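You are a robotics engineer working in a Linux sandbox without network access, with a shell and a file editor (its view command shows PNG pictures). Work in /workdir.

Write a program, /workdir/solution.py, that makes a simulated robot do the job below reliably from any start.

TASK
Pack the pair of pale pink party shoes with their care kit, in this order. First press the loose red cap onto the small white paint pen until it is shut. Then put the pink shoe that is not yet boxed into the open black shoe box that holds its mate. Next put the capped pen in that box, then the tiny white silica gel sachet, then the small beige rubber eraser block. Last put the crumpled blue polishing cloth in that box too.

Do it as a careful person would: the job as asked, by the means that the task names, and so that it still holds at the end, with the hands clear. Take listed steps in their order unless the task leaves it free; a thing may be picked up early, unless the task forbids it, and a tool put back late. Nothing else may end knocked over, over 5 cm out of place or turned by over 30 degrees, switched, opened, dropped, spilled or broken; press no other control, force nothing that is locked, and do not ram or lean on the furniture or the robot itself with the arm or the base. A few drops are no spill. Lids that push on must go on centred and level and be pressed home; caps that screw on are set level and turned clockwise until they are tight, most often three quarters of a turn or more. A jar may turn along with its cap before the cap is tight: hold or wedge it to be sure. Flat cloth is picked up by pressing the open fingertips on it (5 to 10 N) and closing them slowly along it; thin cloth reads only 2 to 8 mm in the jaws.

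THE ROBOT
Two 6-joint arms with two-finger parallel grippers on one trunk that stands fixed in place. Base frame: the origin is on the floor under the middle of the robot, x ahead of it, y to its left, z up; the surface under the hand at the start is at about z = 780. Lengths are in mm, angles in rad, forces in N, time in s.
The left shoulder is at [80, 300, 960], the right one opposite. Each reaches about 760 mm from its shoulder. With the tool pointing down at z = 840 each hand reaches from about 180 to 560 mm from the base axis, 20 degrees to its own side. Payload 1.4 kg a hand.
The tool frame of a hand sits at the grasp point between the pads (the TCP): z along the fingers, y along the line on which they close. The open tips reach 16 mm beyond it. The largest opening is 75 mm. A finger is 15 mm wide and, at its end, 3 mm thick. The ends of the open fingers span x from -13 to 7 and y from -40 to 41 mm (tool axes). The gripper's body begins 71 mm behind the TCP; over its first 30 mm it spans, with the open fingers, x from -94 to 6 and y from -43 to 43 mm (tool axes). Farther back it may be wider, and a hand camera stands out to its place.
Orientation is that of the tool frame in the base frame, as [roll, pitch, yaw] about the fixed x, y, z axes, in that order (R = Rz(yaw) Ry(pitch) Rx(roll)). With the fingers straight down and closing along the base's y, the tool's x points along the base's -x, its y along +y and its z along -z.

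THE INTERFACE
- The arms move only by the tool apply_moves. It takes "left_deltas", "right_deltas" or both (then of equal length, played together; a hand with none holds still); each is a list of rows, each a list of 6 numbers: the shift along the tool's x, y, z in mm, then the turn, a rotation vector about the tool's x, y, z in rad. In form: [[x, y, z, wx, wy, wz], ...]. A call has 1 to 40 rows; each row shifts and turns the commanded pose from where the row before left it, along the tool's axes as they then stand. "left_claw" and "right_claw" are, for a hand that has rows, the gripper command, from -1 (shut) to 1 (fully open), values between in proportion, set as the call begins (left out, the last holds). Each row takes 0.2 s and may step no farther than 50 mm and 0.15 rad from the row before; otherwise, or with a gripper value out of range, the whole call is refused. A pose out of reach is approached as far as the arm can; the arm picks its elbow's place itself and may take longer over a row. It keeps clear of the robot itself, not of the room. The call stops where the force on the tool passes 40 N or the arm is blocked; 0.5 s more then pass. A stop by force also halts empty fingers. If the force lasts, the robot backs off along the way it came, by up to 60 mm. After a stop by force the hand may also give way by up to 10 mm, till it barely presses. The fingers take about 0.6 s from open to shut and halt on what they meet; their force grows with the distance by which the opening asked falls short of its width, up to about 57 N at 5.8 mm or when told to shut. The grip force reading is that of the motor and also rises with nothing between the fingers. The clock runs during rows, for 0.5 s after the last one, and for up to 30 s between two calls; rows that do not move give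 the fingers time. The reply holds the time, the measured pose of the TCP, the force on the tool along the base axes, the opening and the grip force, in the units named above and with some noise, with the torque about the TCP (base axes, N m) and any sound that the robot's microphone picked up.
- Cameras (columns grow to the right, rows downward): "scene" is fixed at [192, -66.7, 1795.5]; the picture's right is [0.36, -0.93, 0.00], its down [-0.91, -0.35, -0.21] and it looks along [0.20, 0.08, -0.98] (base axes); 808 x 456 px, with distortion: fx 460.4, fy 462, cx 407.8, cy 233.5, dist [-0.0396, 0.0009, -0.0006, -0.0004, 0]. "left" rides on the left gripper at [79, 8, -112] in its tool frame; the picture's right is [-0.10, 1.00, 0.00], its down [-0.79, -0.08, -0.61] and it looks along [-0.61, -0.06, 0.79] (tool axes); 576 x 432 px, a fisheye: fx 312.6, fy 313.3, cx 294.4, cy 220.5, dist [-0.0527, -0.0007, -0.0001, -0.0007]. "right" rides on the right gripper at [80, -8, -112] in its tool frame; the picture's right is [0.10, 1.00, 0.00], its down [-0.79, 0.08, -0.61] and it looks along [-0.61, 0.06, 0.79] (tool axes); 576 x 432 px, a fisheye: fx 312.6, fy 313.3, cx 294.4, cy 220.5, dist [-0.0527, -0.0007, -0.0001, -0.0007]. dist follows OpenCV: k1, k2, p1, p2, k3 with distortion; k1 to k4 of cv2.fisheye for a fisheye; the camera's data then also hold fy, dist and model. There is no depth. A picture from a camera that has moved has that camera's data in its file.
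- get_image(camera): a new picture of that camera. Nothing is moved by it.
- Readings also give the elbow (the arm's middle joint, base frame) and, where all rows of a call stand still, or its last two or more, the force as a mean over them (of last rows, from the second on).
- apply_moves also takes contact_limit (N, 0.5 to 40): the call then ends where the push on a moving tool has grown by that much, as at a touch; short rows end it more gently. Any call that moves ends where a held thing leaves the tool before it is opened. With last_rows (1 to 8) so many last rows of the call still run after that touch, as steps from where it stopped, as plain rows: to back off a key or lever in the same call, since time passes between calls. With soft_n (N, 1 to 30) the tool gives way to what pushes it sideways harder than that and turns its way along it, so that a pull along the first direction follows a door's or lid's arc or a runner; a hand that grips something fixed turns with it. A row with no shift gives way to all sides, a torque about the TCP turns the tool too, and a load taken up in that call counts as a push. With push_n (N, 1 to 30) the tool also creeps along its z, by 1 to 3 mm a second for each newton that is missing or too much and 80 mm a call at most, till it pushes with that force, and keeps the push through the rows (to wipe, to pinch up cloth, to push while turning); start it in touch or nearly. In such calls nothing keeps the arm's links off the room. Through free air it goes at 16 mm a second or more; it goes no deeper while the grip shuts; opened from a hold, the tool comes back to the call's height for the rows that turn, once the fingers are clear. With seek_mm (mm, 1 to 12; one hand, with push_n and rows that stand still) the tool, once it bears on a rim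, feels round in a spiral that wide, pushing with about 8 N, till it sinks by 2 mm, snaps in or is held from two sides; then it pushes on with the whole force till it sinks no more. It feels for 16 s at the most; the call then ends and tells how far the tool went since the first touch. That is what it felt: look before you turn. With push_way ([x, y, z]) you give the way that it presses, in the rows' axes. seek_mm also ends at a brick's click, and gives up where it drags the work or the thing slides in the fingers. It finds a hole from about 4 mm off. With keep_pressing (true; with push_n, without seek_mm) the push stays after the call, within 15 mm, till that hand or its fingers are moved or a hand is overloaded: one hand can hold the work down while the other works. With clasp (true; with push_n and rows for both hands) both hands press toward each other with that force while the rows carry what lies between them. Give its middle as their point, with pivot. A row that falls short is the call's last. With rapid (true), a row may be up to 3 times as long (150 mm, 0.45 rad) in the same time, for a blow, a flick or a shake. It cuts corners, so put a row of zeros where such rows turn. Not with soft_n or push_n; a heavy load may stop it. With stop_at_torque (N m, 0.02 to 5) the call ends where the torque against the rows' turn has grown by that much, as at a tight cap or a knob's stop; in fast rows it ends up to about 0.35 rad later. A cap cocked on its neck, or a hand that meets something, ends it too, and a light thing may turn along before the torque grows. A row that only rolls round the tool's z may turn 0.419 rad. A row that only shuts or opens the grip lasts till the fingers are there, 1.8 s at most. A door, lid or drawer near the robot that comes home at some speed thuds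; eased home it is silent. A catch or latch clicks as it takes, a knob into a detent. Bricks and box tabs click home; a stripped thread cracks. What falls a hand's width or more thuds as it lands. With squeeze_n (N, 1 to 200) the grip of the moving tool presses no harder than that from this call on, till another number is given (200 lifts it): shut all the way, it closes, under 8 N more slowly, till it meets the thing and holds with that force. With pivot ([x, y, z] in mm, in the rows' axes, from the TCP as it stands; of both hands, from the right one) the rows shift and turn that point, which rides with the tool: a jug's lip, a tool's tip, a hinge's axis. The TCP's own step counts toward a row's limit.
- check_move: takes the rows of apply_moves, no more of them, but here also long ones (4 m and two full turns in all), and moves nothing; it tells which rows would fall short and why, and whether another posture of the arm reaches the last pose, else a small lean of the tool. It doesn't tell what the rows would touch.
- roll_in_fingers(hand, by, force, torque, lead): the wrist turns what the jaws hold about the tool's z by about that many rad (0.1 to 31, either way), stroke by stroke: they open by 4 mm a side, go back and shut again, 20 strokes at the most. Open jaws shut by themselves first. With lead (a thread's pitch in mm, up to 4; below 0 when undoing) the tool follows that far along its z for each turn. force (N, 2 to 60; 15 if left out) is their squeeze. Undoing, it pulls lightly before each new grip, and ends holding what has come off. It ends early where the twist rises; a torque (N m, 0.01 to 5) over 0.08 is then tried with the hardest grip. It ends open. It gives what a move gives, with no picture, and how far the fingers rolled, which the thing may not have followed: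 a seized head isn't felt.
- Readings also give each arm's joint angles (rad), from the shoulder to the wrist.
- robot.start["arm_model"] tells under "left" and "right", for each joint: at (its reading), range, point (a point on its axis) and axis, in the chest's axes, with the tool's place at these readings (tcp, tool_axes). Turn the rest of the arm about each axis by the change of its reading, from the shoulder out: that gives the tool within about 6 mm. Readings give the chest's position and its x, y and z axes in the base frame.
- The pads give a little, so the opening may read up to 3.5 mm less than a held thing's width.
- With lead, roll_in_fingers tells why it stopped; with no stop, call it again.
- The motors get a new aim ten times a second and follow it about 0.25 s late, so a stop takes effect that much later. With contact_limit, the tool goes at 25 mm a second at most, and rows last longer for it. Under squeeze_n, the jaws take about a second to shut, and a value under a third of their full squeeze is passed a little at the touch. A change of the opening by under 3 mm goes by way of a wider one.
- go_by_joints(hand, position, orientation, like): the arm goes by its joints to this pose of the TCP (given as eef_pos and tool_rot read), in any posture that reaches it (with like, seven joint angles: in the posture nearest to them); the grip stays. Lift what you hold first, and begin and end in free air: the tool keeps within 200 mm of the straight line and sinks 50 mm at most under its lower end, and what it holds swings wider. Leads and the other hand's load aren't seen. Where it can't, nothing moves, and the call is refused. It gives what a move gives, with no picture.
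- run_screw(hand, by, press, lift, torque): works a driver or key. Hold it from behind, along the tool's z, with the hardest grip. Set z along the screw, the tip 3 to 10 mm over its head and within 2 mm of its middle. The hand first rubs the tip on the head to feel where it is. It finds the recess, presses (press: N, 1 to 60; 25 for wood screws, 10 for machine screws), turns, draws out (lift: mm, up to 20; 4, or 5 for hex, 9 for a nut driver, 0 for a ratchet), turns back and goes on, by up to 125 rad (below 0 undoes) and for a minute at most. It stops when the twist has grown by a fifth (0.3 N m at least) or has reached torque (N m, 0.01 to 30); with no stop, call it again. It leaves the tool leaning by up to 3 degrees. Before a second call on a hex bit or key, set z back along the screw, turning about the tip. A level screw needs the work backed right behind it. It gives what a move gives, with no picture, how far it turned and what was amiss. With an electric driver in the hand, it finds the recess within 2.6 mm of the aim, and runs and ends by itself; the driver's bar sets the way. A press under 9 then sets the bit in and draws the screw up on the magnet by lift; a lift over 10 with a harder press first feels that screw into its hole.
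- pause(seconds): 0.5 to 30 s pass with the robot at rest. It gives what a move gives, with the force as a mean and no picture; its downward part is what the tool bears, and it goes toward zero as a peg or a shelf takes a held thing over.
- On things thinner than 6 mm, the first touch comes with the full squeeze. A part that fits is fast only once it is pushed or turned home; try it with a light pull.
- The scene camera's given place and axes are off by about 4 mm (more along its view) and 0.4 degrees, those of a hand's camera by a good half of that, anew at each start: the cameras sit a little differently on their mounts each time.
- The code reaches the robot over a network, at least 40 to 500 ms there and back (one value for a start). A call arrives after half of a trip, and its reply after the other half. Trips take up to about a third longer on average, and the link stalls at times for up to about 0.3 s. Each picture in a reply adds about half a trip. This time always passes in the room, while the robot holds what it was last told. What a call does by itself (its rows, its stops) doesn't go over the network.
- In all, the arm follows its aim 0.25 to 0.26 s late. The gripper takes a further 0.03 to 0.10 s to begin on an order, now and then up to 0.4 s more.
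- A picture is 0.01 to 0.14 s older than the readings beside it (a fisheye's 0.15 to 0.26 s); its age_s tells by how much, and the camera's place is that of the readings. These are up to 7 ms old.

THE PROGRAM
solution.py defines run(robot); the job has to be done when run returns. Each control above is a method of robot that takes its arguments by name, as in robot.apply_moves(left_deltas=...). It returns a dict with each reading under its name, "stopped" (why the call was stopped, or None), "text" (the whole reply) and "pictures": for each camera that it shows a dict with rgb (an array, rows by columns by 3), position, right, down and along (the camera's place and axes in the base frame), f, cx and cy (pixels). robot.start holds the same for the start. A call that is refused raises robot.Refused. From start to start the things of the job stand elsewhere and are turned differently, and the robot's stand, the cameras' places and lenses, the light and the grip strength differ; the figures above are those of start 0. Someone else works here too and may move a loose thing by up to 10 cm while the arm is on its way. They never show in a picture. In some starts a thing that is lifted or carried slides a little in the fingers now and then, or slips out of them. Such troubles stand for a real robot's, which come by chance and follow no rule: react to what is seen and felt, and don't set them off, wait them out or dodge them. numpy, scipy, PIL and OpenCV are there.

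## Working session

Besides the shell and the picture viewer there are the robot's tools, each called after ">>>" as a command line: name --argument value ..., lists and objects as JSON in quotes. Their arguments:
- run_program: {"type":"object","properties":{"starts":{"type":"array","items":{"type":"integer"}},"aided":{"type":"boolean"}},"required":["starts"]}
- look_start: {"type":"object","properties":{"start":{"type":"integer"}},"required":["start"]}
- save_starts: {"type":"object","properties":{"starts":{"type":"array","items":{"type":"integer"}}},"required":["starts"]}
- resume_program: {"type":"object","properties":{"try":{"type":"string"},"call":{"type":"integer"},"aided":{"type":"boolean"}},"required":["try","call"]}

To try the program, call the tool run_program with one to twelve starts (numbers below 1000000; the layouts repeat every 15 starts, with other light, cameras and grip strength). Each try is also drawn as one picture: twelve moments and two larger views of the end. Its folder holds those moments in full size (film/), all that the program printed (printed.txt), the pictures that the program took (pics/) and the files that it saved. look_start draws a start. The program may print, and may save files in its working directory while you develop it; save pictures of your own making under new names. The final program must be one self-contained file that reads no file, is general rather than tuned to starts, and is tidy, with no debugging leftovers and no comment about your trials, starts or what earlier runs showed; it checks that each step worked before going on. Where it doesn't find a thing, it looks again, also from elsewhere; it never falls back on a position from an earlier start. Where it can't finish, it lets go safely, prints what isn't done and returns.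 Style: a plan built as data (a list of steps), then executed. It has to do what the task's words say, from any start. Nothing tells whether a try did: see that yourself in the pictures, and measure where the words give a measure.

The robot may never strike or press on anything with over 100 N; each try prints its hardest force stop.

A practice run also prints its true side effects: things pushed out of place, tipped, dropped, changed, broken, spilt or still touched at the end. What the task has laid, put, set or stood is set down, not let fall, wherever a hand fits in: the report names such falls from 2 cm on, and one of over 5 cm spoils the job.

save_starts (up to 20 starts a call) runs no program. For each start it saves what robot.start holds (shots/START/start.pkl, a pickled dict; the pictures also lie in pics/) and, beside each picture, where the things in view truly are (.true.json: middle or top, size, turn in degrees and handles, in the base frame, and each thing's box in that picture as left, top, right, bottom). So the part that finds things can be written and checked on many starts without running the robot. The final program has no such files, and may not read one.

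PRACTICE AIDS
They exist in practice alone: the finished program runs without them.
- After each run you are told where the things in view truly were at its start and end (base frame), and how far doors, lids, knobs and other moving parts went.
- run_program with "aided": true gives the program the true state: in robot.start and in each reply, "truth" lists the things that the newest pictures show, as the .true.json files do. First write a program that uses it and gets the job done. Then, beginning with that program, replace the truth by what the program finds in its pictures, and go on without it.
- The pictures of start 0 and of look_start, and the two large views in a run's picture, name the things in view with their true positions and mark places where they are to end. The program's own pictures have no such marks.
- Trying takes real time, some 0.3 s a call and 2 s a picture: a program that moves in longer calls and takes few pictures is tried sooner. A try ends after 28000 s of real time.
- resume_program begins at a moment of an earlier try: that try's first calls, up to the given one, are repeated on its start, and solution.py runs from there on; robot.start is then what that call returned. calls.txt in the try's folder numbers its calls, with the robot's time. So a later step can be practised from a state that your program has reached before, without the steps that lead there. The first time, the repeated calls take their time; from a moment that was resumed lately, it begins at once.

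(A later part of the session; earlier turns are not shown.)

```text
truly, at the start (base frame, mm): paint pen middle [345.0, 188.0, 786.0], turned -88.0 degrees; right party shoe middle [340.0, -188.0, 834.0], turned 95.0 degrees; open shoe box top [411.0, -7.0, 783.0], turned -92.0 degrees; silica gel sachet middle [542.0, 241.0, 781.0], turned 73.0 degrees; crepe eraser middle [508.0, 179.0, 788.0], turned -18.0 degrees; polishing cloth middle [700.0, -157.0, 788.0], its own corners [[702.0, -78.0, 803.0], [617.0, -189.0, 781.0], [664.0, -202.0, 791.0], [763.0, -151.0, 799.0]], 94% lying open; shoe brush middle [372.0, -328.0, 796.0], turned 20.0 degrees; pink right shoe ankle chain middle [387.0, -215.0, 827.0], turned to 0.0 degrees (shut -70.0, open 70.0); worn insole middle [398.0, -363.0, 790.0], its own corners [[316.0, -345.0, 793.0], [298.0, -389.0, 790.0], [489.0, -353.0, 791.0], [494.0, -335.0, 786.0]], 100% lying open; short end of the ankle strap middle [441.0, -189.0, 865.0]; suede brush middle [464.0, -386.0, 790.0], turned 16.0 degrees; ankle strap middle [404.0, -161.0, 841.0]; foam half insole middle [503.0, -246.0, 784.0], its own corners [[454.0, -213.0, 784.0], [434.0, -250.0, 784.0], [555.0, -281.0, 784.0], [569.0, -243.0, 784.0]], 100% lying open; pen cap middle [310.0, 171.0, 796.0], turned -90.0 degrees; hollow toe form middle [286.0, -193.0, 801.0], turned 95.0 degrees; shoe box lid middle [382.0, -514.0, 850.0], turned -95.0 degrees
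truly, at the end (base frame, mm): paint pen middle [421.0, 14.0, 816.0], turned 82.0 degrees; right party shoe middle [417.0, 18.0, 840.0], turned 95.0 degrees; open shoe box top [412.0, -8.0, 783.0], turned -92.0 degrees; silica gel sachet middle [307.0, 44.0, 793.0], turned 106.0 degrees; crepe eraser middle [299.0, 47.0, 805.0], turned -87.0 degrees; polishing cloth middle [410.0, 16.0, 830.0], its own corners [[386.0, -6.0, 821.0], [391.0, -48.0, 816.0], [406.0, -10.0, 840.0], [421.0, 65.0, 830.0]], 44% lying open; shoe box lid middle [382.0, -514.0, 850.0], turned -95.0 degrees; worn insole middle [398.0, -363.0, 790.0], its own corners [[316.0, -345.0, 793.0], [298.0, -389.0, 790.0], [489.0, -353.0, 791.0], [494.0, -335.0, 786.0]], 100% lying open; shoe box middle [382.0, -514.0, 822.0], turned -95.0 degrees; shoe brush middle [372.0, -328.0, 796.0], turned 20.0 degrees; suede brush middle [464.0, -386.0, 790.0], turned 16.0 degrees; foam half insole middle [503.0, -246.0, 784.0], its own corners [[454.0, -213.0, 784.0], [434.0, -250.0, 784.0], [555.0, -281.0, 784.0], [569.0, -243.0, 784.0]], 100% lying open; ankle strap middle [345.0, -61.0, 847.0]; pink left shoe ankle chain middle [365.0, -72.0, 831.0], turned to 0.5 degrees (shut -70.0, open 70.0); short end of the ankle strap middle [317.0, -20.0, 870.0]; left party shoe middle [414.0, -49.0, 838.0], turned -99.0 degrees
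truly, parts that move: pink right shoe ankle chain turns from -70 (shut) to 70 (open) degrees: 0 at the start, -70 to 7.5 on the way, 5.6 at the end; pink left shoe ankle chain turns from -70 (shut) to 70 (open) degrees: 0 at the start, 0 to 0.5 on the way, 0.5 at the end; lighter button slides from 0 (shut) to 4 (open) mm: -0 at the start, -0 to -0 on the way, -0 at the end
Done: press the cap onto the pen
Done: put the shoe into the box
Done: put the pen into the box
Done: put the sachet into the box
Done: put the eraser into the box
Done: put the cloth into the box

start 4516: the program ran to its end; ended at 380 s after 185 calls; force stops 0; side effects: none; picture: runs/050_start4516/film.png
truly, at the start (base frame, mm): paint pen middle [345.0, 138.0, 786.0], turned -88.0 degrees; right party shoe middle [365.0, -221.0, 834.0], turned -103.0 degrees; open shoe box top [411.0, -57.0, 783.0], turned -92.0 degrees; silica gel sachet middle [495.0, 233.0, 781.0], turned -103.0 degrees; crepe eraser middle [462.0, 158.0, 788.0], turned -18.0 degrees; polishing cloth middle [700.0, -207.0, 788.0], its own corners [[702.0, -128.0, 803.0], [617.0, -239.0, 781.0], [664.0, -252.0, 791.0], [763.0, -201.0, 799.0]], 94% lying open; shoe brush middle [372.0, -378.0, 796.0], turned 20.0 degrees; hollow toe form middle [417.0, -233.0, 801.0], turned -103.0 degrees; ankle strap middle [295.0, -227.0, 841.0]; foam half insole middle [503.0, -296.0, 784.0], its own corners [[454.0, -263.0, 784.0], [434.0, -300.0, 784.0], [555.0, -331.0, 784.0], [569.0, -293.0, 784.0]], 100% lying open; pink right shoe ankle chain middle [328.0, -181.0, 827.0], turned to 0.0 degrees (shut -70.0, open 70.0); worn insole middle [398.0, -413.0, 790.0], its own corners [[316.0, -395.0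, 793.0], [298.0, -439.0, 790.0], [489.0, -403.0, 791.0], [494.0, -385.0, 786.0]], 100% lying open; short end of the ankle strap middle [270.0, -186.0, 866.0]; suede brush middle [464.0, -436.0, 790.0], turned 16.0 degrees; pink left shoe ankle chain middle [355.0, -119.0, 831.0], turned to 0.0 degrees (shut -70.0, open 70.0); ankle strap middle [336.0, -109.0, 847.0]
truly, at the end (base frame, mm): paint pen middle [409.0, -81.0, 807.0], turned 5.0 degrees; right party shoe middle [418.0, -14.0, 840.0], turned -94.0 degrees; open shoe box top [412.0, -55.0, 783.0], turned -92.0 degrees; silica gel sachet middle [514.0, -70.0, 794.0], turned -88.0 degrees; crepe eraser middle [430.0, -12.0, 828.0], turned -43.0 degrees; polishing cloth middle [499.0, -50.0, 814.0], its own corners [[475.0, -57.0, 845.0], [434.0, -77.0, 825.0], [479.0, -74.0, 815.0], [544.0, -12.0, 811.0]], 42% lying open; lid of the front GOLD EU 36 box middle [339.0, 502.0, 938.0], turned -89.0 degrees; shoe box middle [339.0, 502.0, 910.0], turned -89.0 degrees; shoe box lid middle [335.0, 498.0, 850.0], turned -92.0 degrees; shoe box lid middle [382.0, -564.0, 850.0], turned -95.0 degrees; worn insole middle [398.0, -413.0, 790.0], its own corners [[316.0, -395.0, 793.0], [298.0, -439.0, 790.0], [489.0, -403.0, 791.0], [494.0, -385.0, 786.0]], 100% lying open; shoe box middle [335.0, 498.0, 822.0], turned -92.0 degrees; shoe brush middle [372.0, -378.0, 796.0], turned 20.0 degrees; shoe box middle [382.0, -564.0, 822.0], turned -95.0 degrees; suede brush middle [464.0, -436.0, 790.0], turned 16.0 degrees; foam half insole middle [503.0, -296.0, 784.0], its own corners [[454.0, -263.0, 784.0], [434.0, -300.0, 784.0], [555.0, -331.0, 784.0], [569.0, -293.0, 784.0]], 100% lying open
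truly, parts that move: pink right shoe ankle chain turns from -70 (shut) to 70 (open) degrees: 0 at the start, -70 to 0 on the way, -9.1 at the end; pink left shoe ankle chain turns from -70 (shut) to 70 (open) degrees: 0 at the start, -1.4 to 0 on the way, -1.1 at the end; lighter button slides from 0 (shut) to 4 (open) mm: -0 at the start, -0 to -0 on the way, -0 at the end
Done: press the cap onto the pen
Done: put the shoe into the box
Done: put the pen into the box
Done: put the sachet into the box
Done: put the eraser into the box
Done: put the cloth into the box

start 4517: the program ran to its end; ended at 517 s after 219 calls; force stops 0; side effects: none; picture: runs/050_start4517/film.png
truly, at the start (base frame, mm): paint pen middle [395.0, 138.0, 786.0], turned -88.0 degrees; right party shoe middle [415.0, -221.0, 834.0], turned -103.0 degrees; open shoe box top [461.0, -57.0, 783.0], turned -92.0 degrees; silica gel sachet middle [571.0, 245.0, 781.0], turned 101.0 degrees; crepe eraser middle [559.0, 140.0, 788.0], turned 178.0 degrees; polishing cloth middle [750.0, -207.0, 788.0], its own corners [[752.0, -128.0, 803.0], [667.0, -239.0, 781.0], [714.0, -252.0, 791.0], [813.0, -201.0, 799.0]], 94% lying open; ankle strap middle [345.0, -227.0, 841.0]; shoe brush middle [422.0, -378.0, 796.0], turned 20.0 degrees; hollow toe form middle [467.0, -233.0, 801.0], turned -103.0 degrees; pink right shoe ankle chain middle [378.0, -181.0, 827.0], turned to 0.0 degrees (shut -70.0, open 70.0); short end of the ankle strap middle [320.0, -186.0, 866.0]; worn insole middle [448.0, -413.0, 790.0], its own corners [[366.0, -395.0, 793.0], [348.0, -439.0, 790.0], [539.0, -403.0, 791.0], [544.0, -385.0, 786.0]], 100% lying open; foam half insole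 middle [553.0, -296.0, 784.0], its own corners [[504.0, -263.0, 784.0], [484.0, -300.0, 784.0], [605.0, -331.0, 784.0], [619.0, -293.0, 784.0]], 100% lying open; pink left shoe ankle chain middle [405.0, -119.0, 831.0], turned to 0.0 degrees (shut -70.0, open 70.0); ankle strap middle [386.0, -109.0, 847.0]; shoe box lid middle [385.0, 498.0, 850.0], turned -92.0 degrees
truly, at the end (base frame, mm): paint pen middle [462.0, -64.0, 809.0], turned -2.0 degrees; right party shoe middle [468.0, -19.0, 839.0], turned -94.0 degrees; open shoe box top [461.0, -56.0, 783.0], turned -92.0 degrees; silica gel sachet middle [473.0, -53.0, 819.0], turned 25.0 degrees; crepe eraser middle [473.0, -10.0, 823.0], turned 123.0 degrees; polishing cloth middle [561.0, -45.0, 813.0], its own corners [[510.0, -63.0, 808.0], [525.0, -82.0, 811.0], [561.0, -60.0, 839.0], [581.0, -25.0, 784.0]], 31% lying open; lid of the front GOLD EU 36 box middle [389.0, 502.0, 938.0], turned -89.0 degrees; shoe box middle [389.0, 502.0, 910.0], turned -89.0 degrees; shoe box lid middle [385.0, 498.0, 850.0], turned -92.0 degrees; shoe box middle [385.0, 498.0, 822.0], turned -92.0 degrees; worn insole middle [448.0, -413.0, 790.0], its own corners [[366.0, -395.0, 793.0], [348.0, -439.0, 790.0], [539.0, -403.0, 791.0], [544.0, -385.0, 786.0]], 100% lying open; shoe box lid middle [432.0, -564.0, 850.0], turned -95.0 degrees; shoe brush middle [422.0, -378.0, 796.0], turned 20.0 degrees; shoe box middle [432.0, -564.0, 822.0], turned -95.0 degrees; suede brush middle [514.0, -436.0, 790.0], turned 16.0 degrees; ankle strap middle [389.0, -112.0, 847.0]
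truly, parts that move: pink right shoe ankle chain turns from -70 (shut) to 70 (open) degrees: 0 at the start, -70 to 0 on the way, -4.4 at the end; pink left shoe ankle chain turns from -70 (shut) to 70 (open) degrees: 0 at the start, 0 to 1.2 on the way, 1.2 at the end
press the cap onto the pen: the pen is not where it was seen
Done: press the cap onto the pen
Done: put the shoe into the box
Done: put the pen into the box
put the sachet into the box: the fingers did not shut on the sachet, but at 0.0 mm
Done: put the sachet into the box
Done: put the eraser into the box
Done: put the cloth into the box

start 4518: the program ran to its end; ended at 419 s after 190 calls; force stops 0; side effects: none; picture: runs/050_start4518/film.png
truly, at the start (base frame, mm): paint pen middle [345.0, 138.0, 786.0], turned -88.0 degrees; right party shoe middle [340.0, -239.0, 834.0], turned 89.0 degrees; open shoe box top [411.0, -57.0, 783.0], turned -92.0 degrees; silica gel sachet middle [571.0, 179.0, 781.0], turned -51.0 degrees; crepe eraser middle [521.0, 106.0, 788.0], turned -49.0 degrees; polishing cloth middle [700.0, -207.0, 788.0], its own corners [[702.0, -128.0, 803.0], [617.0, -239.0, 781.0], [664.0, -252.0, 791.0], [763.0, -201.0, 799.0]], 94% lying open; short end of the ankle strap middle [440.0, -253.0, 866.0]; pink right shoe ankle chain middle [384.0, -271.0, 827.0], turned to 0.0 degrees (shut -70.0, open 70.0); ankle strap middle [407.0, -218.0, 841.0]; shoe brush middle [372.0, -378.0, 796.0], turned 20.0 degrees; foam half insole middle [503.0, -296.0, 784.0], its own corners [[454.0, -263.0, 784.0], [434.0, -300.0, 784.0], [555.0, -331.0, 784.0], [569.0, -293.0, 784.0]], 100% lying open; worn insole middle [398.0, -413.0, 790.0], its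 own corners [[316.0, -395.0, 793.0], [298.0, -439.0, 790.0], [489.0, -403.0, 791.0], [494.0, -385.0, 786.0]], 100% lying open; hollow toe form middle [286.0, -238.0, 801.0], turned 89.0 degrees; suede brush middle [464.0, -436.0, 790.0], turned 16.0 degrees; pink left shoe ankle chain middle [355.0, -119.0, 831.0], turned to 0.0 degrees (shut -70.0, open 70.0); ankle strap middle [336.0, -109.0, 847.0]
truly, at the end (base frame, mm): paint pen middle [391.0, -43.0, 816.0], turned 175.0 degrees; right party shoe middle [394.0, -39.0, 841.0], turned 89.0 degrees; open shoe box top [409.0, -60.0, 783.0], turned -92.0 degrees; silica gel sachet middle [406.0, -114.0, 810.0], turned -175.0 degrees; crepe eraser middle [301.0, -28.0, 825.0], turned -117.0 degrees; polishing cloth middle [366.0, -21.0, 834.0], its own corners [[298.0, -22.0, 850.0], [391.0, -98.0, 819.0], [390.0, -56.0, 836.0], [361.0, 25.0, 859.0]], 68% lying open; lid of the front GOLD EU 36 box middle [339.0, 502.0, 938.0], turned -89.0 degrees; shoe box middle [339.0, 502.0, 910.0], turned -89.0 degrees; shoe box lid middle [335.0, 498.0, 850.0], turned -92.0 degrees; shoe box middle [335.0, 498.0, 822.0], turned -92.0 degrees; shoe box lid middle [382.0, -564.0, 850.0], turned -95.0 degrees; worn insole middle [398.0, -413.0, 790.0], its own corners [[316.0, -395.0, 793.0], [298.0, -439.0, 790.0], [489.0, -403.0, 791.0], [494.0, -385.0, 786.0]], 100% lying open; shoe brush middle [372.0, -378.0, 796.0], turned 20.0 degrees; shoe box middle [382.0, -564.0, 822.0], turned -95.0 degrees; suede brush middle [464.0, -436.0, 790.0], turned 16.0 degrees; foam half insole middle [503.0, -296.0, 784.0], its own corners [[454.0, -263.0, 784.0], [434.0, -300.0, 784.0], [555.0, -331.0, 784.0], [569.0, -293.0, 784.0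]], 100% lying open
truly, parts that move: pink right shoe ankle chain turns from -70 (shut) to 70 (open) degrees: 0 at the start, -70 to 3.5 on the way, 3.5 at the end; pink left shoe ankle chain turns from -70 (shut) to 70 (open) degrees: 0 at the start, 0 to 0.5 on the way, 0.5 at the end
Done: press the cap onto the pen
Done: put the shoe into the box
Done: put the pen into the box
Done: put the sachet into the box
Done: put the eraser into the box
Done: put the cloth into the box

start 4519: the program ran to its end; ended at 386 s after 182 calls; force stops 0; side effects: none; picture: runs/050_start4519/film.png
truly, at the start (base frame, mm): paint pen middle [345.0, 138.0, 786.0], turned -88.0 degrees; right party shoe middle [379.0, -220.0, 834.0], turned -98.0 degrees; open shoe box top [411.0, -57.0, 783.0], turned -92.0 degrees; silica gel sachet middle [512.0, 283.0, 781.0], turned -104.0 degrees; crepe eraser middle [487.0, 166.0, 788.0], turned -4.0 degrees; polishing cloth middle [700.0, -207.0, 788.0], its own corners [[702.0, -128.0, 803.0], [617.0, -239.0, 781.0], [664.0, -252.0, 791.0], [763.0, -201.0, 799.0]], 94% lying open; shoe brush middle [372.0, -378.0, 796.0], turned 20.0 degrees; hollow toe form middle [432.0, -227.0, 801.0], turned -98.0 degrees; pink right shoe ankle chain middle [338.0, -184.0, 827.0], turned to 0.0 degrees (shut -70.0, open 70.0); foam half insole middle [503.0, -296.0, 784.0], its own corners [[454.0, -263.0, 784.0], [434.0, -300.0, 784.0], [555.0, -331.0, 784.0], [569.0, -293.0, 784.0]], 100% lying open; worn insole middle [398.0, -413.0, 790.0], its own corners [[316.0, -395.0, 793.0], [298.0, -439.0, 790.0], [489.0, -403.0, 791.0], [494.0, -385.0, 786.0]], 100% lying open; ankle strap middle [279.0, -230.0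, 823.0]; short end of the ankle strap middle [281.0, -194.0, 866.0]; suede brush middle [464.0, -436.0, 790.0], turned 16.0 degrees; pink left shoe ankle chain middle [355.0, -119.0, 831.0], turned to 0.0 degrees (shut -70.0, open 70.0); ankle strap middle [336.0, -109.0, 847.0]
truly, at the end (base frame, mm): paint pen middle [408.0, -35.0, 811.0], turned -5.0 degrees; right party shoe middle [407.0, -22.0, 840.0], turned -92.0 degrees; open shoe box top [412.0, -58.0, 783.0], turned -92.0 degrees; silica gel sachet middle [517.0, -74.0, 786.0], turned -63.0 degrees; crepe eraser middle [524.0, -66.0, 795.0], turned -1.0 degrees; polishing cloth middle [428.0, -34.0, 828.0], its own corners [[372.0, -37.0, 837.0], [422.0, -87.0, 804.0], [429.0, -61.0, 825.0], [441.0, 19.0, 840.0]], 55% lying open; lid of the front GOLD EU 36 box middle [339.0, 502.0, 938.0], turned -89.0 degrees; shoe box middle [339.0, 502.0, 910.0], turned -89.0 degrees; shoe box lid middle [335.0, 498.0, 850.0], turned -92.0 degrees; shoe box middle [335.0, 498.0, 822.0], turned -92.0 degrees; worn insole middle [398.0, -413.0, 790.0], its own corners [[316.0, -395.0, 793.0], [298.0, -439.0, 790.0], [489.0, -403.0, 791.0], [494.0, -385.0, 786.0]], 100% lying open; shoe brush middle [372.0, -378.0, 796.0], turned 20.0 degrees; shoe box lid middle [382.0, -564.0, 850.0], turned -95.0 degrees; shoe box middle [382.0, -564.0, 822.0], turned -95.0 degrees; suede brush middle [464.0, -436.0, 790.0], turned 16.0 degrees; ankle strap middle [333.0, -114.0, 847.0]
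truly, parts that move: pink right shoe ankle chain turns from -70 (shut) to 70 (open) degrees: 0 at the start, -70 to 4.6 on the way, -7.6 at the end; pink left shoe ankle chain turns from -70 (shut) to 70 (open) degrees: 0 at the start, 0 to 0.4 on the way, 0.3 at the end; lighter button slides from 0 (shut) to 4 (open) mm: -0 at the start, -0 to -0 on the way, -0 at the end
Done: press the cap onto the pen
Done: put the shoe into the box
Done: put the pen into the box
Done: put the sachet into the box
Done: put the eraser into the box
Done: put the cloth into the box

start 4520: the program ran to its end; ended at 449 s after 196 calls; force stops 0; side effects: none; picture: runs/050_start4520/film.png
truly, at the start (base frame, mm): paint pen middle [345.0, 188.0, 786.0], turned -88.0 degrees; right party shoe middle [350.0, -193.0, 834.0], turned 92.0 degrees; open shoe box top [411.0, -7.0, 783.0], turned -92.0 degrees; silica gel sachet middle [573.0, 326.0, 781.0], turned -2.0 degrees; crepe eraser middle [447.0, 190.0, 788.0], turned 50.0 degrees; polishing cloth middle [700.0, -157.0, 788.0], its own corners [[702.0, -78.0, 803.0], [617.0, -189.0, 781.0], [664.0, -202.0, 791.0], [763.0, -151.0, 799.0]], 94% lying open; shoe brush middle [372.0, -328.0, 796.0], turned 20.0 degrees; pink right shoe ankle chain middle [395.0, -222.0, 827.0], turned to 0.0 degrees (shut -70.0, open 70.0); short end of the ankle strap middle [450.0, -202.0, 865.0]; worn insole middle [398.0, -363.0, 790.0], its own corners [[316.0, -345.0, 793.0], [298.0, -389.0, 790.0], [489.0, -353.0, 791.0], [494.0, -335.0, 786.0]], 100% lying open; ankle strap middle [416.0, -169.0, 841.0]; suede brush middle [464.0, -386.0, 790.0], turned 16.0 degrees; foam half insole middle [503.0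, -246.0, 784.0], its own corners [[454.0, -213.0, 784.0], [434.0, -250.0, 784.0], [555.0, -281.0, 784.0], [569.0, -243.0, 784.0]], 100% lying open; pen cap middle [310.0, 171.0, 796.0], turned -90.0 degrees; hollow toe form middle [296.0, -195.0, 801.0], turned 92.0 degrees; shoe box lid middle [382.0, -514.0, 850.0], turned -95.0 degrees
truly, at the end (base frame, mm): paint pen middle [402.0, 1.0, 817.0], turned 116.0 degrees; right party shoe middle [413.0, 12.0, 840.0], turned 87.0 degrees; open shoe box top [410.0, -11.0, 783.0], turned -92.0 degrees; silica gel sachet middle [412.0, -58.0, 799.0], turned -160.0 degrees; crepe eraser middle [348.0, 28.0, 833.0], turned -124.0 degrees; polishing cloth middle [413.0, 6.0, 828.0], its own corners [[374.0, 36.0, 872.0], [381.0, -67.0, 811.0], [416.0, -32.0, 818.0], [431.0, 62.0, 825.0]], 61% lying open; lid of the front GOLD EU 36 box middle [339.0, 552.0, 938.0], turned -89.0 degrees; shoe box lid middle [382.0, -514.0, 850.0], turned -95.0 degrees; shoe box middle [339.0, 552.0, 910.0], turned -89.0 degrees; shoe box lid middle [335.0, 548.0, 850.0], turned -92.0 degrees; worn insole middle [398.0, -363.0, 790.0], its own corners [[316.0, -345.0, 793.0], [298.0, -389.0, 790.0], [489.0, -353.0, 791.0], [494.0, -335.0, 786.0]], 100% lying open; shoe box middle [382.0, -514.0, 822.0], turned -95.0 degrees; shoe brush middle [372.0, -328.0, 796.0], turned 20.0 degrees; shoe box middle [335.0, 548.0, 822.0], turned -92.0 degrees; suede brush middle [464.0, -386.0, 790.0], turned 16.0 degrees; foam half insole middle [503.0, -246.0, 784.0], its own corners [[454.0, -213.0, 784.0], [434.0, -250.0, 784.0], [555.0, -281.0, 784.0], [569.0, -243.0, 784.0]], 100% lying open
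truly, parts that move: pink right shoe ankle chain turns from -70 (shut) to 70 (open) degrees: 0 at the start, -70 to 8.9 on the way, -1.3 at the end; pink left shoe ankle chain turns from -70 (shut) to 70 (open) degrees: 0 at the start, 0 to 0.5 on the way, 0.5 at the end; lighter button slides from 0 (shut) to 4 (open) mm: -0 at the start, -0 to -0 on the way, -0 at the end
Done: press the cap onto the pen
Done: put the shoe into the box
Done: put the pen into the box
put the sachet into the box: the sachet is not where it was seen
Done: put the sachet into the box
Done: put the eraser into the box
Done: put the cloth into the box

start 4521: the program ran to its end; ended at 395 s after 185 calls; force stops 0; side effects: none; picture: runs/050_start4521/film.png
truly, at the start (base frame, mm): paint pen middle [345.0, 138.0, 786.0], turned -88.0 degrees; right party shoe middle [399.0, -249.0, 836.0], turned 88.0 degrees; open shoe box top [411.0, -57.0, 783.0], turned -92.0 degrees; silica gel sachet middle [328.0, 201.0, 781.0], turned 96.0 degrees; crepe eraser middle [378.0, 83.0, 788.0], turned 160.0 degrees; polishing cloth middle [700.0, -207.0, 788.0], its own corners [[702.0, -128.0, 803.0], [617.0, -239.0, 781.0], [664.0, -252.0, 791.0], [763.0, -201.0, 799.0]], 94% lying open; pink right shoe ankle chain middle [444.0, -281.0, 831.0], turned to 0.0 degrees (shut -70.0, open 70.0); short end of the ankle strap middle [499.0, -263.0, 871.0]; shoe brush middle [372.0, -379.0, 796.0], turned 19.0 degrees; hollow toe form middle [346.0, -247.0, 801.0], turned 88.0 degrees; ankle strap middle [501.0, -233.0, 827.0]; worn insole middle [398.0, -413.0, 790.0], its own corners [[316.0, -395.0, 793.0], [298.0, -439.0, 790.0], [489.0, -403.0, 791.0],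 [494.0, -385.0, 786.0]], 100% lying open; foam half insole middle [523.0, -295.0, 784.0], its own corners [[474.0, -261.0, 783.0], [454.0, -299.0, 784.0], [575.0, -330.0, 784.0], [589.0, -292.0, 784.0]], 100% lying open; suede brush middle [464.0, -436.0, 790.0], turned 16.0 degrees; pink left shoe ankle chain middle [355.0, -119.0, 831.0], turned to 0.0 degrees (shut -70.0, open 70.0); ankle strap middle [336.0, -109.0, 847.0]
truly, at the end (base frame, mm): paint pen middle [401.0, -34.0, 817.0], turned 179.0 degrees; right party shoe middle [408.0, -39.0, 843.0], turned 90.0 degrees; open shoe box top [411.0, -58.0, 783.0], turned -92.0 degrees; silica gel sachet middle [318.0, -14.0, 813.0], turned 11.0 degrees; crepe eraser middle [429.0, -100.0, 824.0], turned -145.0 degrees; polishing cloth middle [409.0, -36.0, 835.0], its own corners [[401.0, 22.0, 837.0], [351.0, -72.0, 836.0], [389.0, -48.0, 836.0], [437.0, -23.0, 826.0]], 40% lying open; lid of the front GOLD EU 36 box middle [339.0, 502.0, 938.0], turned -89.0 degrees; shoe box middle [339.0, 502.0, 910.0], turned -89.0 degrees; shoe box lid middle [335.0, 498.0, 850.0], turned -92.0 degrees; shoe box middle [335.0, 498.0, 822.0], turned -92.0 degrees; worn insole middle [398.0, -413.0, 790.0], its own corners [[316.0, -395.0, 793.0], [298.0, -439.0, 790.0], [489.0, -403.0, 791.0], [494.0, -385.0, 786.0]], 100% lying open; shoe box lid middle [382.0, -564.0, 850.0], turned -95.0 degrees; shoe brush middle [372.0, -379.0, 796.0], turned 19.0 degrees; shoe box middle [382.0, -564.0, 822.0], turned -95.0 degrees; suede brush middle [464.0, -436.0, 790.0], turned 16.0 degrees; ankle strap middle [336.0, -119.0, 846.0]
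truly, parts that move: pink right shoe ankle chain turns from -70 (shut) to 70 (open) degrees: 0 at the start, -70 to 5.5 on the way, -7.3 at the end; pink left shoe ankle chain turns from -70 (shut) to 70 (open) degrees: 0 at the start, 0 to 0.6 on the way, 0.6 at the end
Done: press the cap onto the pen
Done: put the shoe into the box
Done: put the pen into the box
Done: put the sachet into the box
Done: put the eraser into the box
Done: put the cloth into the box

start 4524: the program ran to its end; ended at 389 s after 183 calls; force stops 0; side effects: none; picture: runs/050_start4524/film.png
truly, at the start (base frame, mm): paint pen middle [345.0, 188.0, 786.0], turned -88.0 degrees; right party shoe middle [344.0, -153.0, 834.0], turned 88.0 degrees; open shoe box top [411.0, -7.0, 783.0], turned -92.0 degrees; silica gel sachet middle [585.0, 283.0, 781.0], turned -39.0 degrees; crepe eraser middle [525.0, 199.0, 788.0], turned -23.0 degrees; polishing cloth middle [700.0, -157.0, 788.0], its own corners [[702.0, -78.0, 803.0], [617.0, -189.0, 781.0], [664.0, -202.0, 791.0], [763.0, -151.0, 799.0]], 94% lying open; shoe brush middle [372.0, -328.0, 796.0], turned 20.0 degrees; worn insole middle [398.0, -363.0, 790.0], its own corners [[316.0, -345.0, 793.0], [298.0, -389.0, 790.0], [489.0, -353.0, 791.0], [494.0, -335.0, 786.0]], 100% lying open; pink right shoe ankle chain middle [388.0, -185.0, 827.0], turned to 0.0 degrees (shut -70.0, open 70.0); short end of the ankle strap middle [445.0, -168.0, 866.0]; suede brush middle [464.0, -386.0, 790.0], turned 16.0 degrees; foam half insole middle [503.0, -246.0, 784.0], its own corners [[454.0, -213.0, 784.0], [434.0, -250.0, 784.0], [555.0, -281.0, 784.0], [569.0, -243.0, 784.0]], 100% lying open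; ankle strap middle [412.0, -133.0, 841.0]; pen cap middle [310.0, 171.0, 796.0], turned -90.0 degrees; hollow toe form middle [291.0, -151.0, 801.0], turned 88.0 degrees; shoe box lid middle [382.0, -514.0, 850.0], turned -95.0 degrees
truly, at the end (base frame, mm): paint pen middle [417.0, -10.0, 811.0], turned -179.0 degrees; right party shoe middle [420.0, 20.0, 839.0], turned 93.0 degrees; open shoe box top [412.0, -8.0, 783.0], turned -92.0 degrees; silica gel sachet middle [308.0, 39.0, 795.0], turned -57.0 degrees; crepe eraser middle [318.0, 47.0, 813.0], turned -104.0 degrees; polishing cloth middle [434.0, -1.0, 829.0], its own corners [[398.0, 63.0, 835.0], [385.0, -65.0, 812.0], [420.0, -32.0, 823.0], [475.0, 32.0, 855.0]], 64% lying open; lid of the front GOLD EU 36 box middle [339.0, 552.0, 938.0], turned -89.0 degrees; shoe box middle [339.0, 552.0, 910.0], turned -89.0 degrees; shoe box lid middle [382.0, -514.0, 850.0], turned -95.0 degrees; shoe box lid middle [335.0, 548.0, 850.0], turned -92.0 degrees; worn insole middle [398.0, -363.0, 790.0], its own corners [[316.0, -345.0, 793.0], [298.0, -389.0, 790.0], [489.0, -353.0, 791.0], [494.0, -335.0, 786.0]], 100% lying open; shoe brush middle [372.0, -328.0, 796.0], turned 20.0 degrees; shoe box middle [382.0, -514.0, 822.0], turned -95.0 degrees; shoe box middle [335.0, 548.0, 822.0], turned -92.0 degrees; suede brush middle [464.0, -386.0, 790.0], turned 16.0 degrees; foam half insole middle [503.0, -246.0, 784.0], its own corners [[454.0, -213.0, 784.0], [434.0, -250.0, 784.0], [555.0, -281.0, 784.0], [569.0, -243.0, 784.0]], 100% lying open
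truly, parts that move: pink right shoe ankle chain turns from -70 (shut) to 70 (open) degrees: 0 at the start, -70 to 13.4 on the way, 5.4 at the end; pink left shoe ankle chain turns from -70 (shut) to 70 (open) degrees: 0 at the start, -3.2 to 0.4 on the way, -0.4 at the end
Done: press the cap onto the pen
Done: put the shoe into the box
Done: put the pen into the box
Done: put the sachet into the box
Done: put the eraser into the box
Done: put the cloth into the box

start 4526: the program ran to its end; ended at 414 s after 183 calls; force stops 0; side effects: none; picture: runs/050_start4526/film.png
truly, at the start (base frame, mm): paint pen middle [345.0, 138.0, 786.0], turned -88.0 degrees; right party shoe middle [355.0, -232.0, 834.0], turned 89.0 degrees; open shoe box top [411.0, -57.0, 783.0], turned -92.0 degrees; silica gel sachet middle [354.0, 234.0, 781.0], turned 17.0 degrees; crepe eraser middle [397.0, 86.0, 788.0], turned -17.0 degrees; polishing cloth middle [700.0, -207.0, 788.0], its own corners [[702.0, -128.0, 803.0], [617.0, -239.0, 781.0], [664.0, -252.0, 791.0], [763.0, -201.0, 799.0]], 94% lying open; pink right shoe ankle chain middle [399.0, -263.0, 827.0], turned to 0.0 degrees (shut -70.0, open 70.0); short end of the ankle strap middle [455.0, -245.0, 866.0]; ankle strap middle [422.0, -211.0, 841.0]; shoe brush middle [372.0, -378.0, 796.0], turned 20.0 degrees; foam half insole middle [503.0, -296.0, 784.0], its own corners [[454.0, -263.0, 784.0], [434.0, -300.0, 784.0], [555.0, -331.0, 784.0], [569.0, -293.0, 784.0]], 100% lying open; hollow toe form middle [301.0, -231.0, 801.0], turned 89.0 degrees; worn insole middle [398.0, -413.0, 790.0], its own corners [[316.0, -395.0, 793.0], [298.0, -439.0, 790.0], [489.0, -403.0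, 791.0], [494.0, -385.0, 786.0]], 100% lying open; suede brush middle [464.0, -436.0, 790.0], turned 16.0 degrees; pink left shoe ankle chain middle [355.0, -119.0, 831.0], turned to 0.0 degrees (shut -70.0, open 70.0); ankle strap middle [336.0, -109.0, 847.0]
truly, at the end (base frame, mm): paint pen middle [408.0, -33.0, 820.0], turned -16.0 degrees; right party shoe middle [399.0, -32.0, 841.0], turned 92.0 degrees; open shoe box top [411.0, -57.0, 783.0], turned -92.0 degrees; silica gel sachet middle [381.0, -30.0, 802.0], turned 69.0 degrees; crepe eraser middle [409.0, -79.0, 826.0], turned 48.0 degrees; polishing cloth middle [372.0, -7.0, 833.0], its own corners [[307.0, 19.0, 824.0], [372.0, -77.0, 818.0], [386.0, -30.0, 830.0], [363.0, 22.0, 846.0]], 48% lying open; lid of the front GOLD EU 36 box middle [339.0, 502.0, 938.0], turned -89.0 degrees; shoe box middle [339.0, 502.0, 910.0], turned -89.0 degrees; shoe box lid middle [335.0, 498.0, 850.0], turned -92.0 degrees; shoe box lid middle [382.0, -564.0, 850.0], turned -95.0 degrees; worn insole middle [398.0, -413.0, 790.0], its own corners [[316.0, -395.0, 793.0], [298.0, -439.0, 790.0], [489.0, -403.0, 791.0], [494.0, -385.0, 786.0]], 100% lying open; shoe brush middle [372.0, -378.0, 796.0], turned 20.0 degrees; shoe box middle [335.0, 498.0, 822.0], turned -92.0 degrees; shoe box middle [382.0, -564.0, 822.0], turned -95.0 degrees; suede brush middle [464.0, -436.0, 790.0], turned 16.0 degrees; foam half insole middle [503.0, -296.0, 784.0], its own corners [[454.0, -263.0, 784.0], [434.0, -300.0, 784.0], [555.0, -331.0, 784.0], [569.0, -293.0, 784.0]], 100% lying open
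truly, parts that move: pink right shoe ankle chain turns from -70 (shut) to 70 (open) degrees: 0 at the start, -70 to 11.4 on the way, 11.4 at the end; pink left shoe ankle chain turns from -70 (shut) to 70 (open) degrees: 0 at the start, -0.2 to 0.2 on the way, 0.1 at the end
Done: press the cap onto the pen
Done: put the shoe into the box
Done: put the pen into the box
Done: put the sachet into the box
Done: put the eraser into the box
Done: put the cloth into the box
```

```bash
cd /workdir; ls runs/050_start4512/pics/*.png | xargs -n1 basename | tail -28 | tr '\n' ' '; echo; ls runs/050_start4513/pics/*.png | xargs -n1 basename | tail -16 | tr '\n' ' '
```

```text
139_left.png 146_left.png 158_scene.png 161_left.png 163_left.png 173_left.png 175_left.png 184_scene.png 187_left.png 189_left.png 200_left.png 202_left.png 208_scene.png 210_left.png 212_left.png 217_scene.png 219_left.png 221_left.png 226_scene.png 228_left.png 230_left.png 235_scene.png 237_left.png 239_left.png 244_scene.png 246_left.png 248_left.png 253_scene.png 
143_left.png 152_left.png 155_left.png 166_scene.png 169_left.png 171_left.png 182_left.png 184_left.png 189_scene.png 191_left.png 193_left.png 204_scene.png 207_right.png 216_right.png 218_right.png 230_scene.png 
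```

```bash
cd /workdir; cmp solution.py sol_050.py && echo same; wc -l solution.py; cat src/e_hand.py
```

```text
same
1591 solution.py


def drive(paths, **options):
    """Play paths of equal length together, given for each hand as frames of its readings."""
    hands = list(paths)
    for first in range(0, len(paths[hands[0]]), 40):
        rows = {f"{hand.side}_deltas": hand.rows(paths[hand][first:first + 40]) for hand in hands}
        try:
            reply = hands[0].robot.apply_moves(**rows, **options)
        except hands[0].robot.Refused as refusal:
            raise Trouble(f"a move was refused: {refusal}")
        hands[0].readings.update(reply)
        for hand in hands:
            hand.aim = paths[hand][first:first + 40][-1]
        if reply["stopped"]:
            for hand in hands:
                hand.aim, hand.adrift = hand.reading, True
            raise Trouble(f"a move was stopped: {reply['stopped']}")
    return reply


@dataclass
class Load:
    """What a hand holds: the thing's frame in the tool frame, and the grasp that took it."""
    thing: "Thing"
    grip: "Grip"
    frame: Frame
    taken_at: Frame


class Hand:
    """An arm with its gripper and camera. Its frames are true ones, but for reading and aim."""

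    CRUISE = 945.0  # the grasp point's height for travel, over the box and the heels in it
    SHAKE = np.array([0.014, 0.016, 0.016, 0.02, 0.02, 0.02])  # beyond the joints' friction
    FIRST_DOUBT = np.array([8, 8, 6, 0.05, 0.05, 0.05])  # about its error, before a calibration and after
    LATER_DOUBT = np.array([4, 4, 3, 0.02, 0.02, 0.02])

    def __init__(self, robot, side, readings):
        self.robot, self.side, self.chain = robot, side, Chain(robot.start, side)
        self.readings = readings  # the latest, shared by both hands
        self.sign = 1 if side == "left" else -1
        self.shoulder = self.chain.points[0]
        self.error, self.calibrated = np.zeros(6), False  # shift, then turn about the wrist's axes
        self.load = None
        self.aim, self.adrift = self.reading, False

    @property
    def reading(self):
        return Frame(np.array(self.readings[f"{self.side}_eef_pos"], float),
                     Rotation.from_euler("xyz", self.readings[f"{self.side}_tool_rot"]).as_matrix())

    @property
    def angles(self):
        return np.array(self.readings[f"{self.side}_joint angles"])[Chain.JOINTS]

    @property
    def width(self):
        return self.readings[f"{self.side}_gripper_width"]

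    def offset(self, frame, error):
        along = frame.rotation[:, 2]
        level = unit(np.cross(UP, frame.position - WRIST * along - self.shoulder))
        swing = error[3:] @ [level, unit(np.cross(level, along)), along]
        return frame.turned(swing, frame.position).shifted(error[:3])

    def as_read(self, frame):
        return self.offset(frame, -self.error)

    @property
    def frame(self):
        return self.offset(self.reading, self.error)

    @property
    def goal(self):
        return self.offset(self.aim, self.error)

    def reaches(self, frame, margin=0.08):
        return self.chain.reaches(self.as_read(frame), margin)

    def rows(self, frames):
        steps = [last.inverse @ frame for last, frame in zip([self.aim] + frames, frames)]
        return [np.r_[step.position, turn_vector(step.rotation)].tolist() for step in steps]

    def follow(self, frames, opening=None, **options):
        if opening is not None:
            options[f"{self.side}_claw"] = float(np.clip(opening / 37.5 - 1, -1, 1))
        frames = [self.aim] + [self.as_read(frame) for frame in frames]
        drive({self: [row for pair in zip(frames, frames[1:]) for row in straight(*pair, 49)]}, **options)

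    def move(self, goal, step=30, **options):
        self.follow(straight(self.goal, goal, step) + [goal], **options)

    def overhead(self, frame, height):
        """The frame raised to a height; drawn in and leaned as far as the arm's reach asks."""
        raised = frame.shifted(max(height - frame.position[2], 0) * UP)
        inward = unit(at_height(self.shoulder - frame.position, 0))
        for excess in range(0, 130, 8):
            leaned = raised.turned(np.cross(UP, inward) * max(excess - 16, 0) / 150, raised.position)
            if self.reaches(leaned.shifted(excess * inward), 0.04):
                return leaned.shifted(excess * inward)
        raise Trouble(f"the {self.side} hand cannot get above its goal")

    def route(self, goal, height=CRUISE):
        """The way up, across by the joints and down."""
        first, last = self.overhead(self.goal, height), self.overhead(goal, height)
        start, end = (self.chain.solve(self.as_read(frame)) for frame in (first, last))
        frames = straight(self.goal, first)
        count = int((abs(end - start) / [0.07, 0.08, 0.1, 0.1, 0.1, 0.1]).max()) + 1
        for part in np.arange(1, count) / count:
            frame = self.offset(self.chain.frame(start + part * (end - start)), self.error)
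            frames += straight(frames[-1], frame.shifted(max(height - frame.position[2], 0) * UP), 45)
        return frames + straight(frames[-1], last, 45) + straight(last, goal)

    def shaken(self, frame, size):
        """The frame with the joints turned by a share of their shake."""
        angles = self.chain.solve(self.as_read(frame))
        return frame if angles is None else self.offset(self.chain.frame(angles + size * self.SHAKE), self.error)

    def settling(self, frame, size=1.0, fade=0.75):
        """A fading shake, which frees the joints of their friction and leaves them at the frame."""
        count = int(np.log(0.14) / np.log(fade)) + 1
        return [self.shaken(frame, size * (-fade) ** index) for index in range(count)] + [frame]

    def travel(self, goal, height=CRUISE, **options):
        self.follow(self.route(goal, height) + [goal], **options)

    def place(self, goal, size=1.0, fade=0.75, **options):
        """Go straight to a frame and settle there; with a size below zero, the shake begins upward."""
        self.follow(straight(self.goal, goal, 20) + self.settling(goal, size, fade), **options)

    def sink(self, frames, leeway):
        """Go down through these frames. False where the hand is held up, higher than the leeway over the last."""
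        for frame in frames:
            self.move(frame, step=6)
            if self.frame.position[2] > max(frame.position[2] + 8, frames[-1].position[2] + leeway):
                return False
        return True

    def touch_down(self, goal):
        """Lower the hand to a frame, and on till it sinks no more."""
        self.move(goal.shifted(-3 * UP), step=5)
        for _ in range(4):
            before = self.frame.position[2]
            self.move(self.goal.shifted(-6 * UP), step=4)
            if before - self.frame.position[2] < 2.5:
                break

    def set_fingers(self, opening, rows=4, **options):
        self.follow([self.goal] * rows, opening, **options)

    def anchor(self):
        """Make sure of the commanded frame, which a stop leaves unknown."""
        orientation = Rotation.from_matrix(self.aim.rotation).as_euler("xyz")
        with contextlib.suppress(self.robot.Refused):
            reply = self.robot.go_by_joints(hand=self.side, position=self.aim.position.tolist(),
                                            orientation=orientation.tolist(),
                                            like=list(self.readings[f"{self.side}_joint angles"]))
            self.readings.update(reply)
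            self.adrift = bool(reply["stopped"])
            if self.adrift:
                self.aim = self.reading

    def holds(self):
        """Whether the fingers still have their load."""
        return self.load is not None and self.width > 0.7

    def check_load(self):
        if not self.holds():
            raise Trouble(f"the {self.load.thing.name} has left the fingers")

    def look(self):
        picture = self.robot.get_image(camera=self.side)["pictures"][self.side]
        hidden = [self.reading.to_base(part) for part in hand_parts(self.width)]
        return View(picture, hidden).carried(self.reading, self.frame)

    def calibrate(self, box):
        """Learn the hand's error from the box's rim. False where too little of that is seen in its place."""
        view, frame, reading, error = self.look(), self.frame, self.reading, self.error
        doubt = self.LATER_DOUBT if self.calibrated else self.FIRST_DOUBT
        view.grey  # worked out once, for all the carried copies

        def seen_with(error):
            return view.carried(frame, self.offset(reading, error))

        for reach in (30, 20, 10, 6, 6):
            points, pixels, normals = find_rim(seen_with(error), box, reach)
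            if len(points) < 25:
                return False
            fit = least_squares(lambda error: np.r_[((seen_with(error).pixels(points) - pixels) * normals).sum(1),
                                                    2 * (error - self.error) / doubt],
                                error, loss="cauchy", f_scale=max(reach / 6, 1.5), x_scale=doubt)
            error = fit.x
        if (abs(fit.fun[:-6]) < 1.5).sum() < 25 or (abs(error - self.error) > 3 * doubt).any():
            return False
        self.error, self.calibrated = error, True
        return True
```

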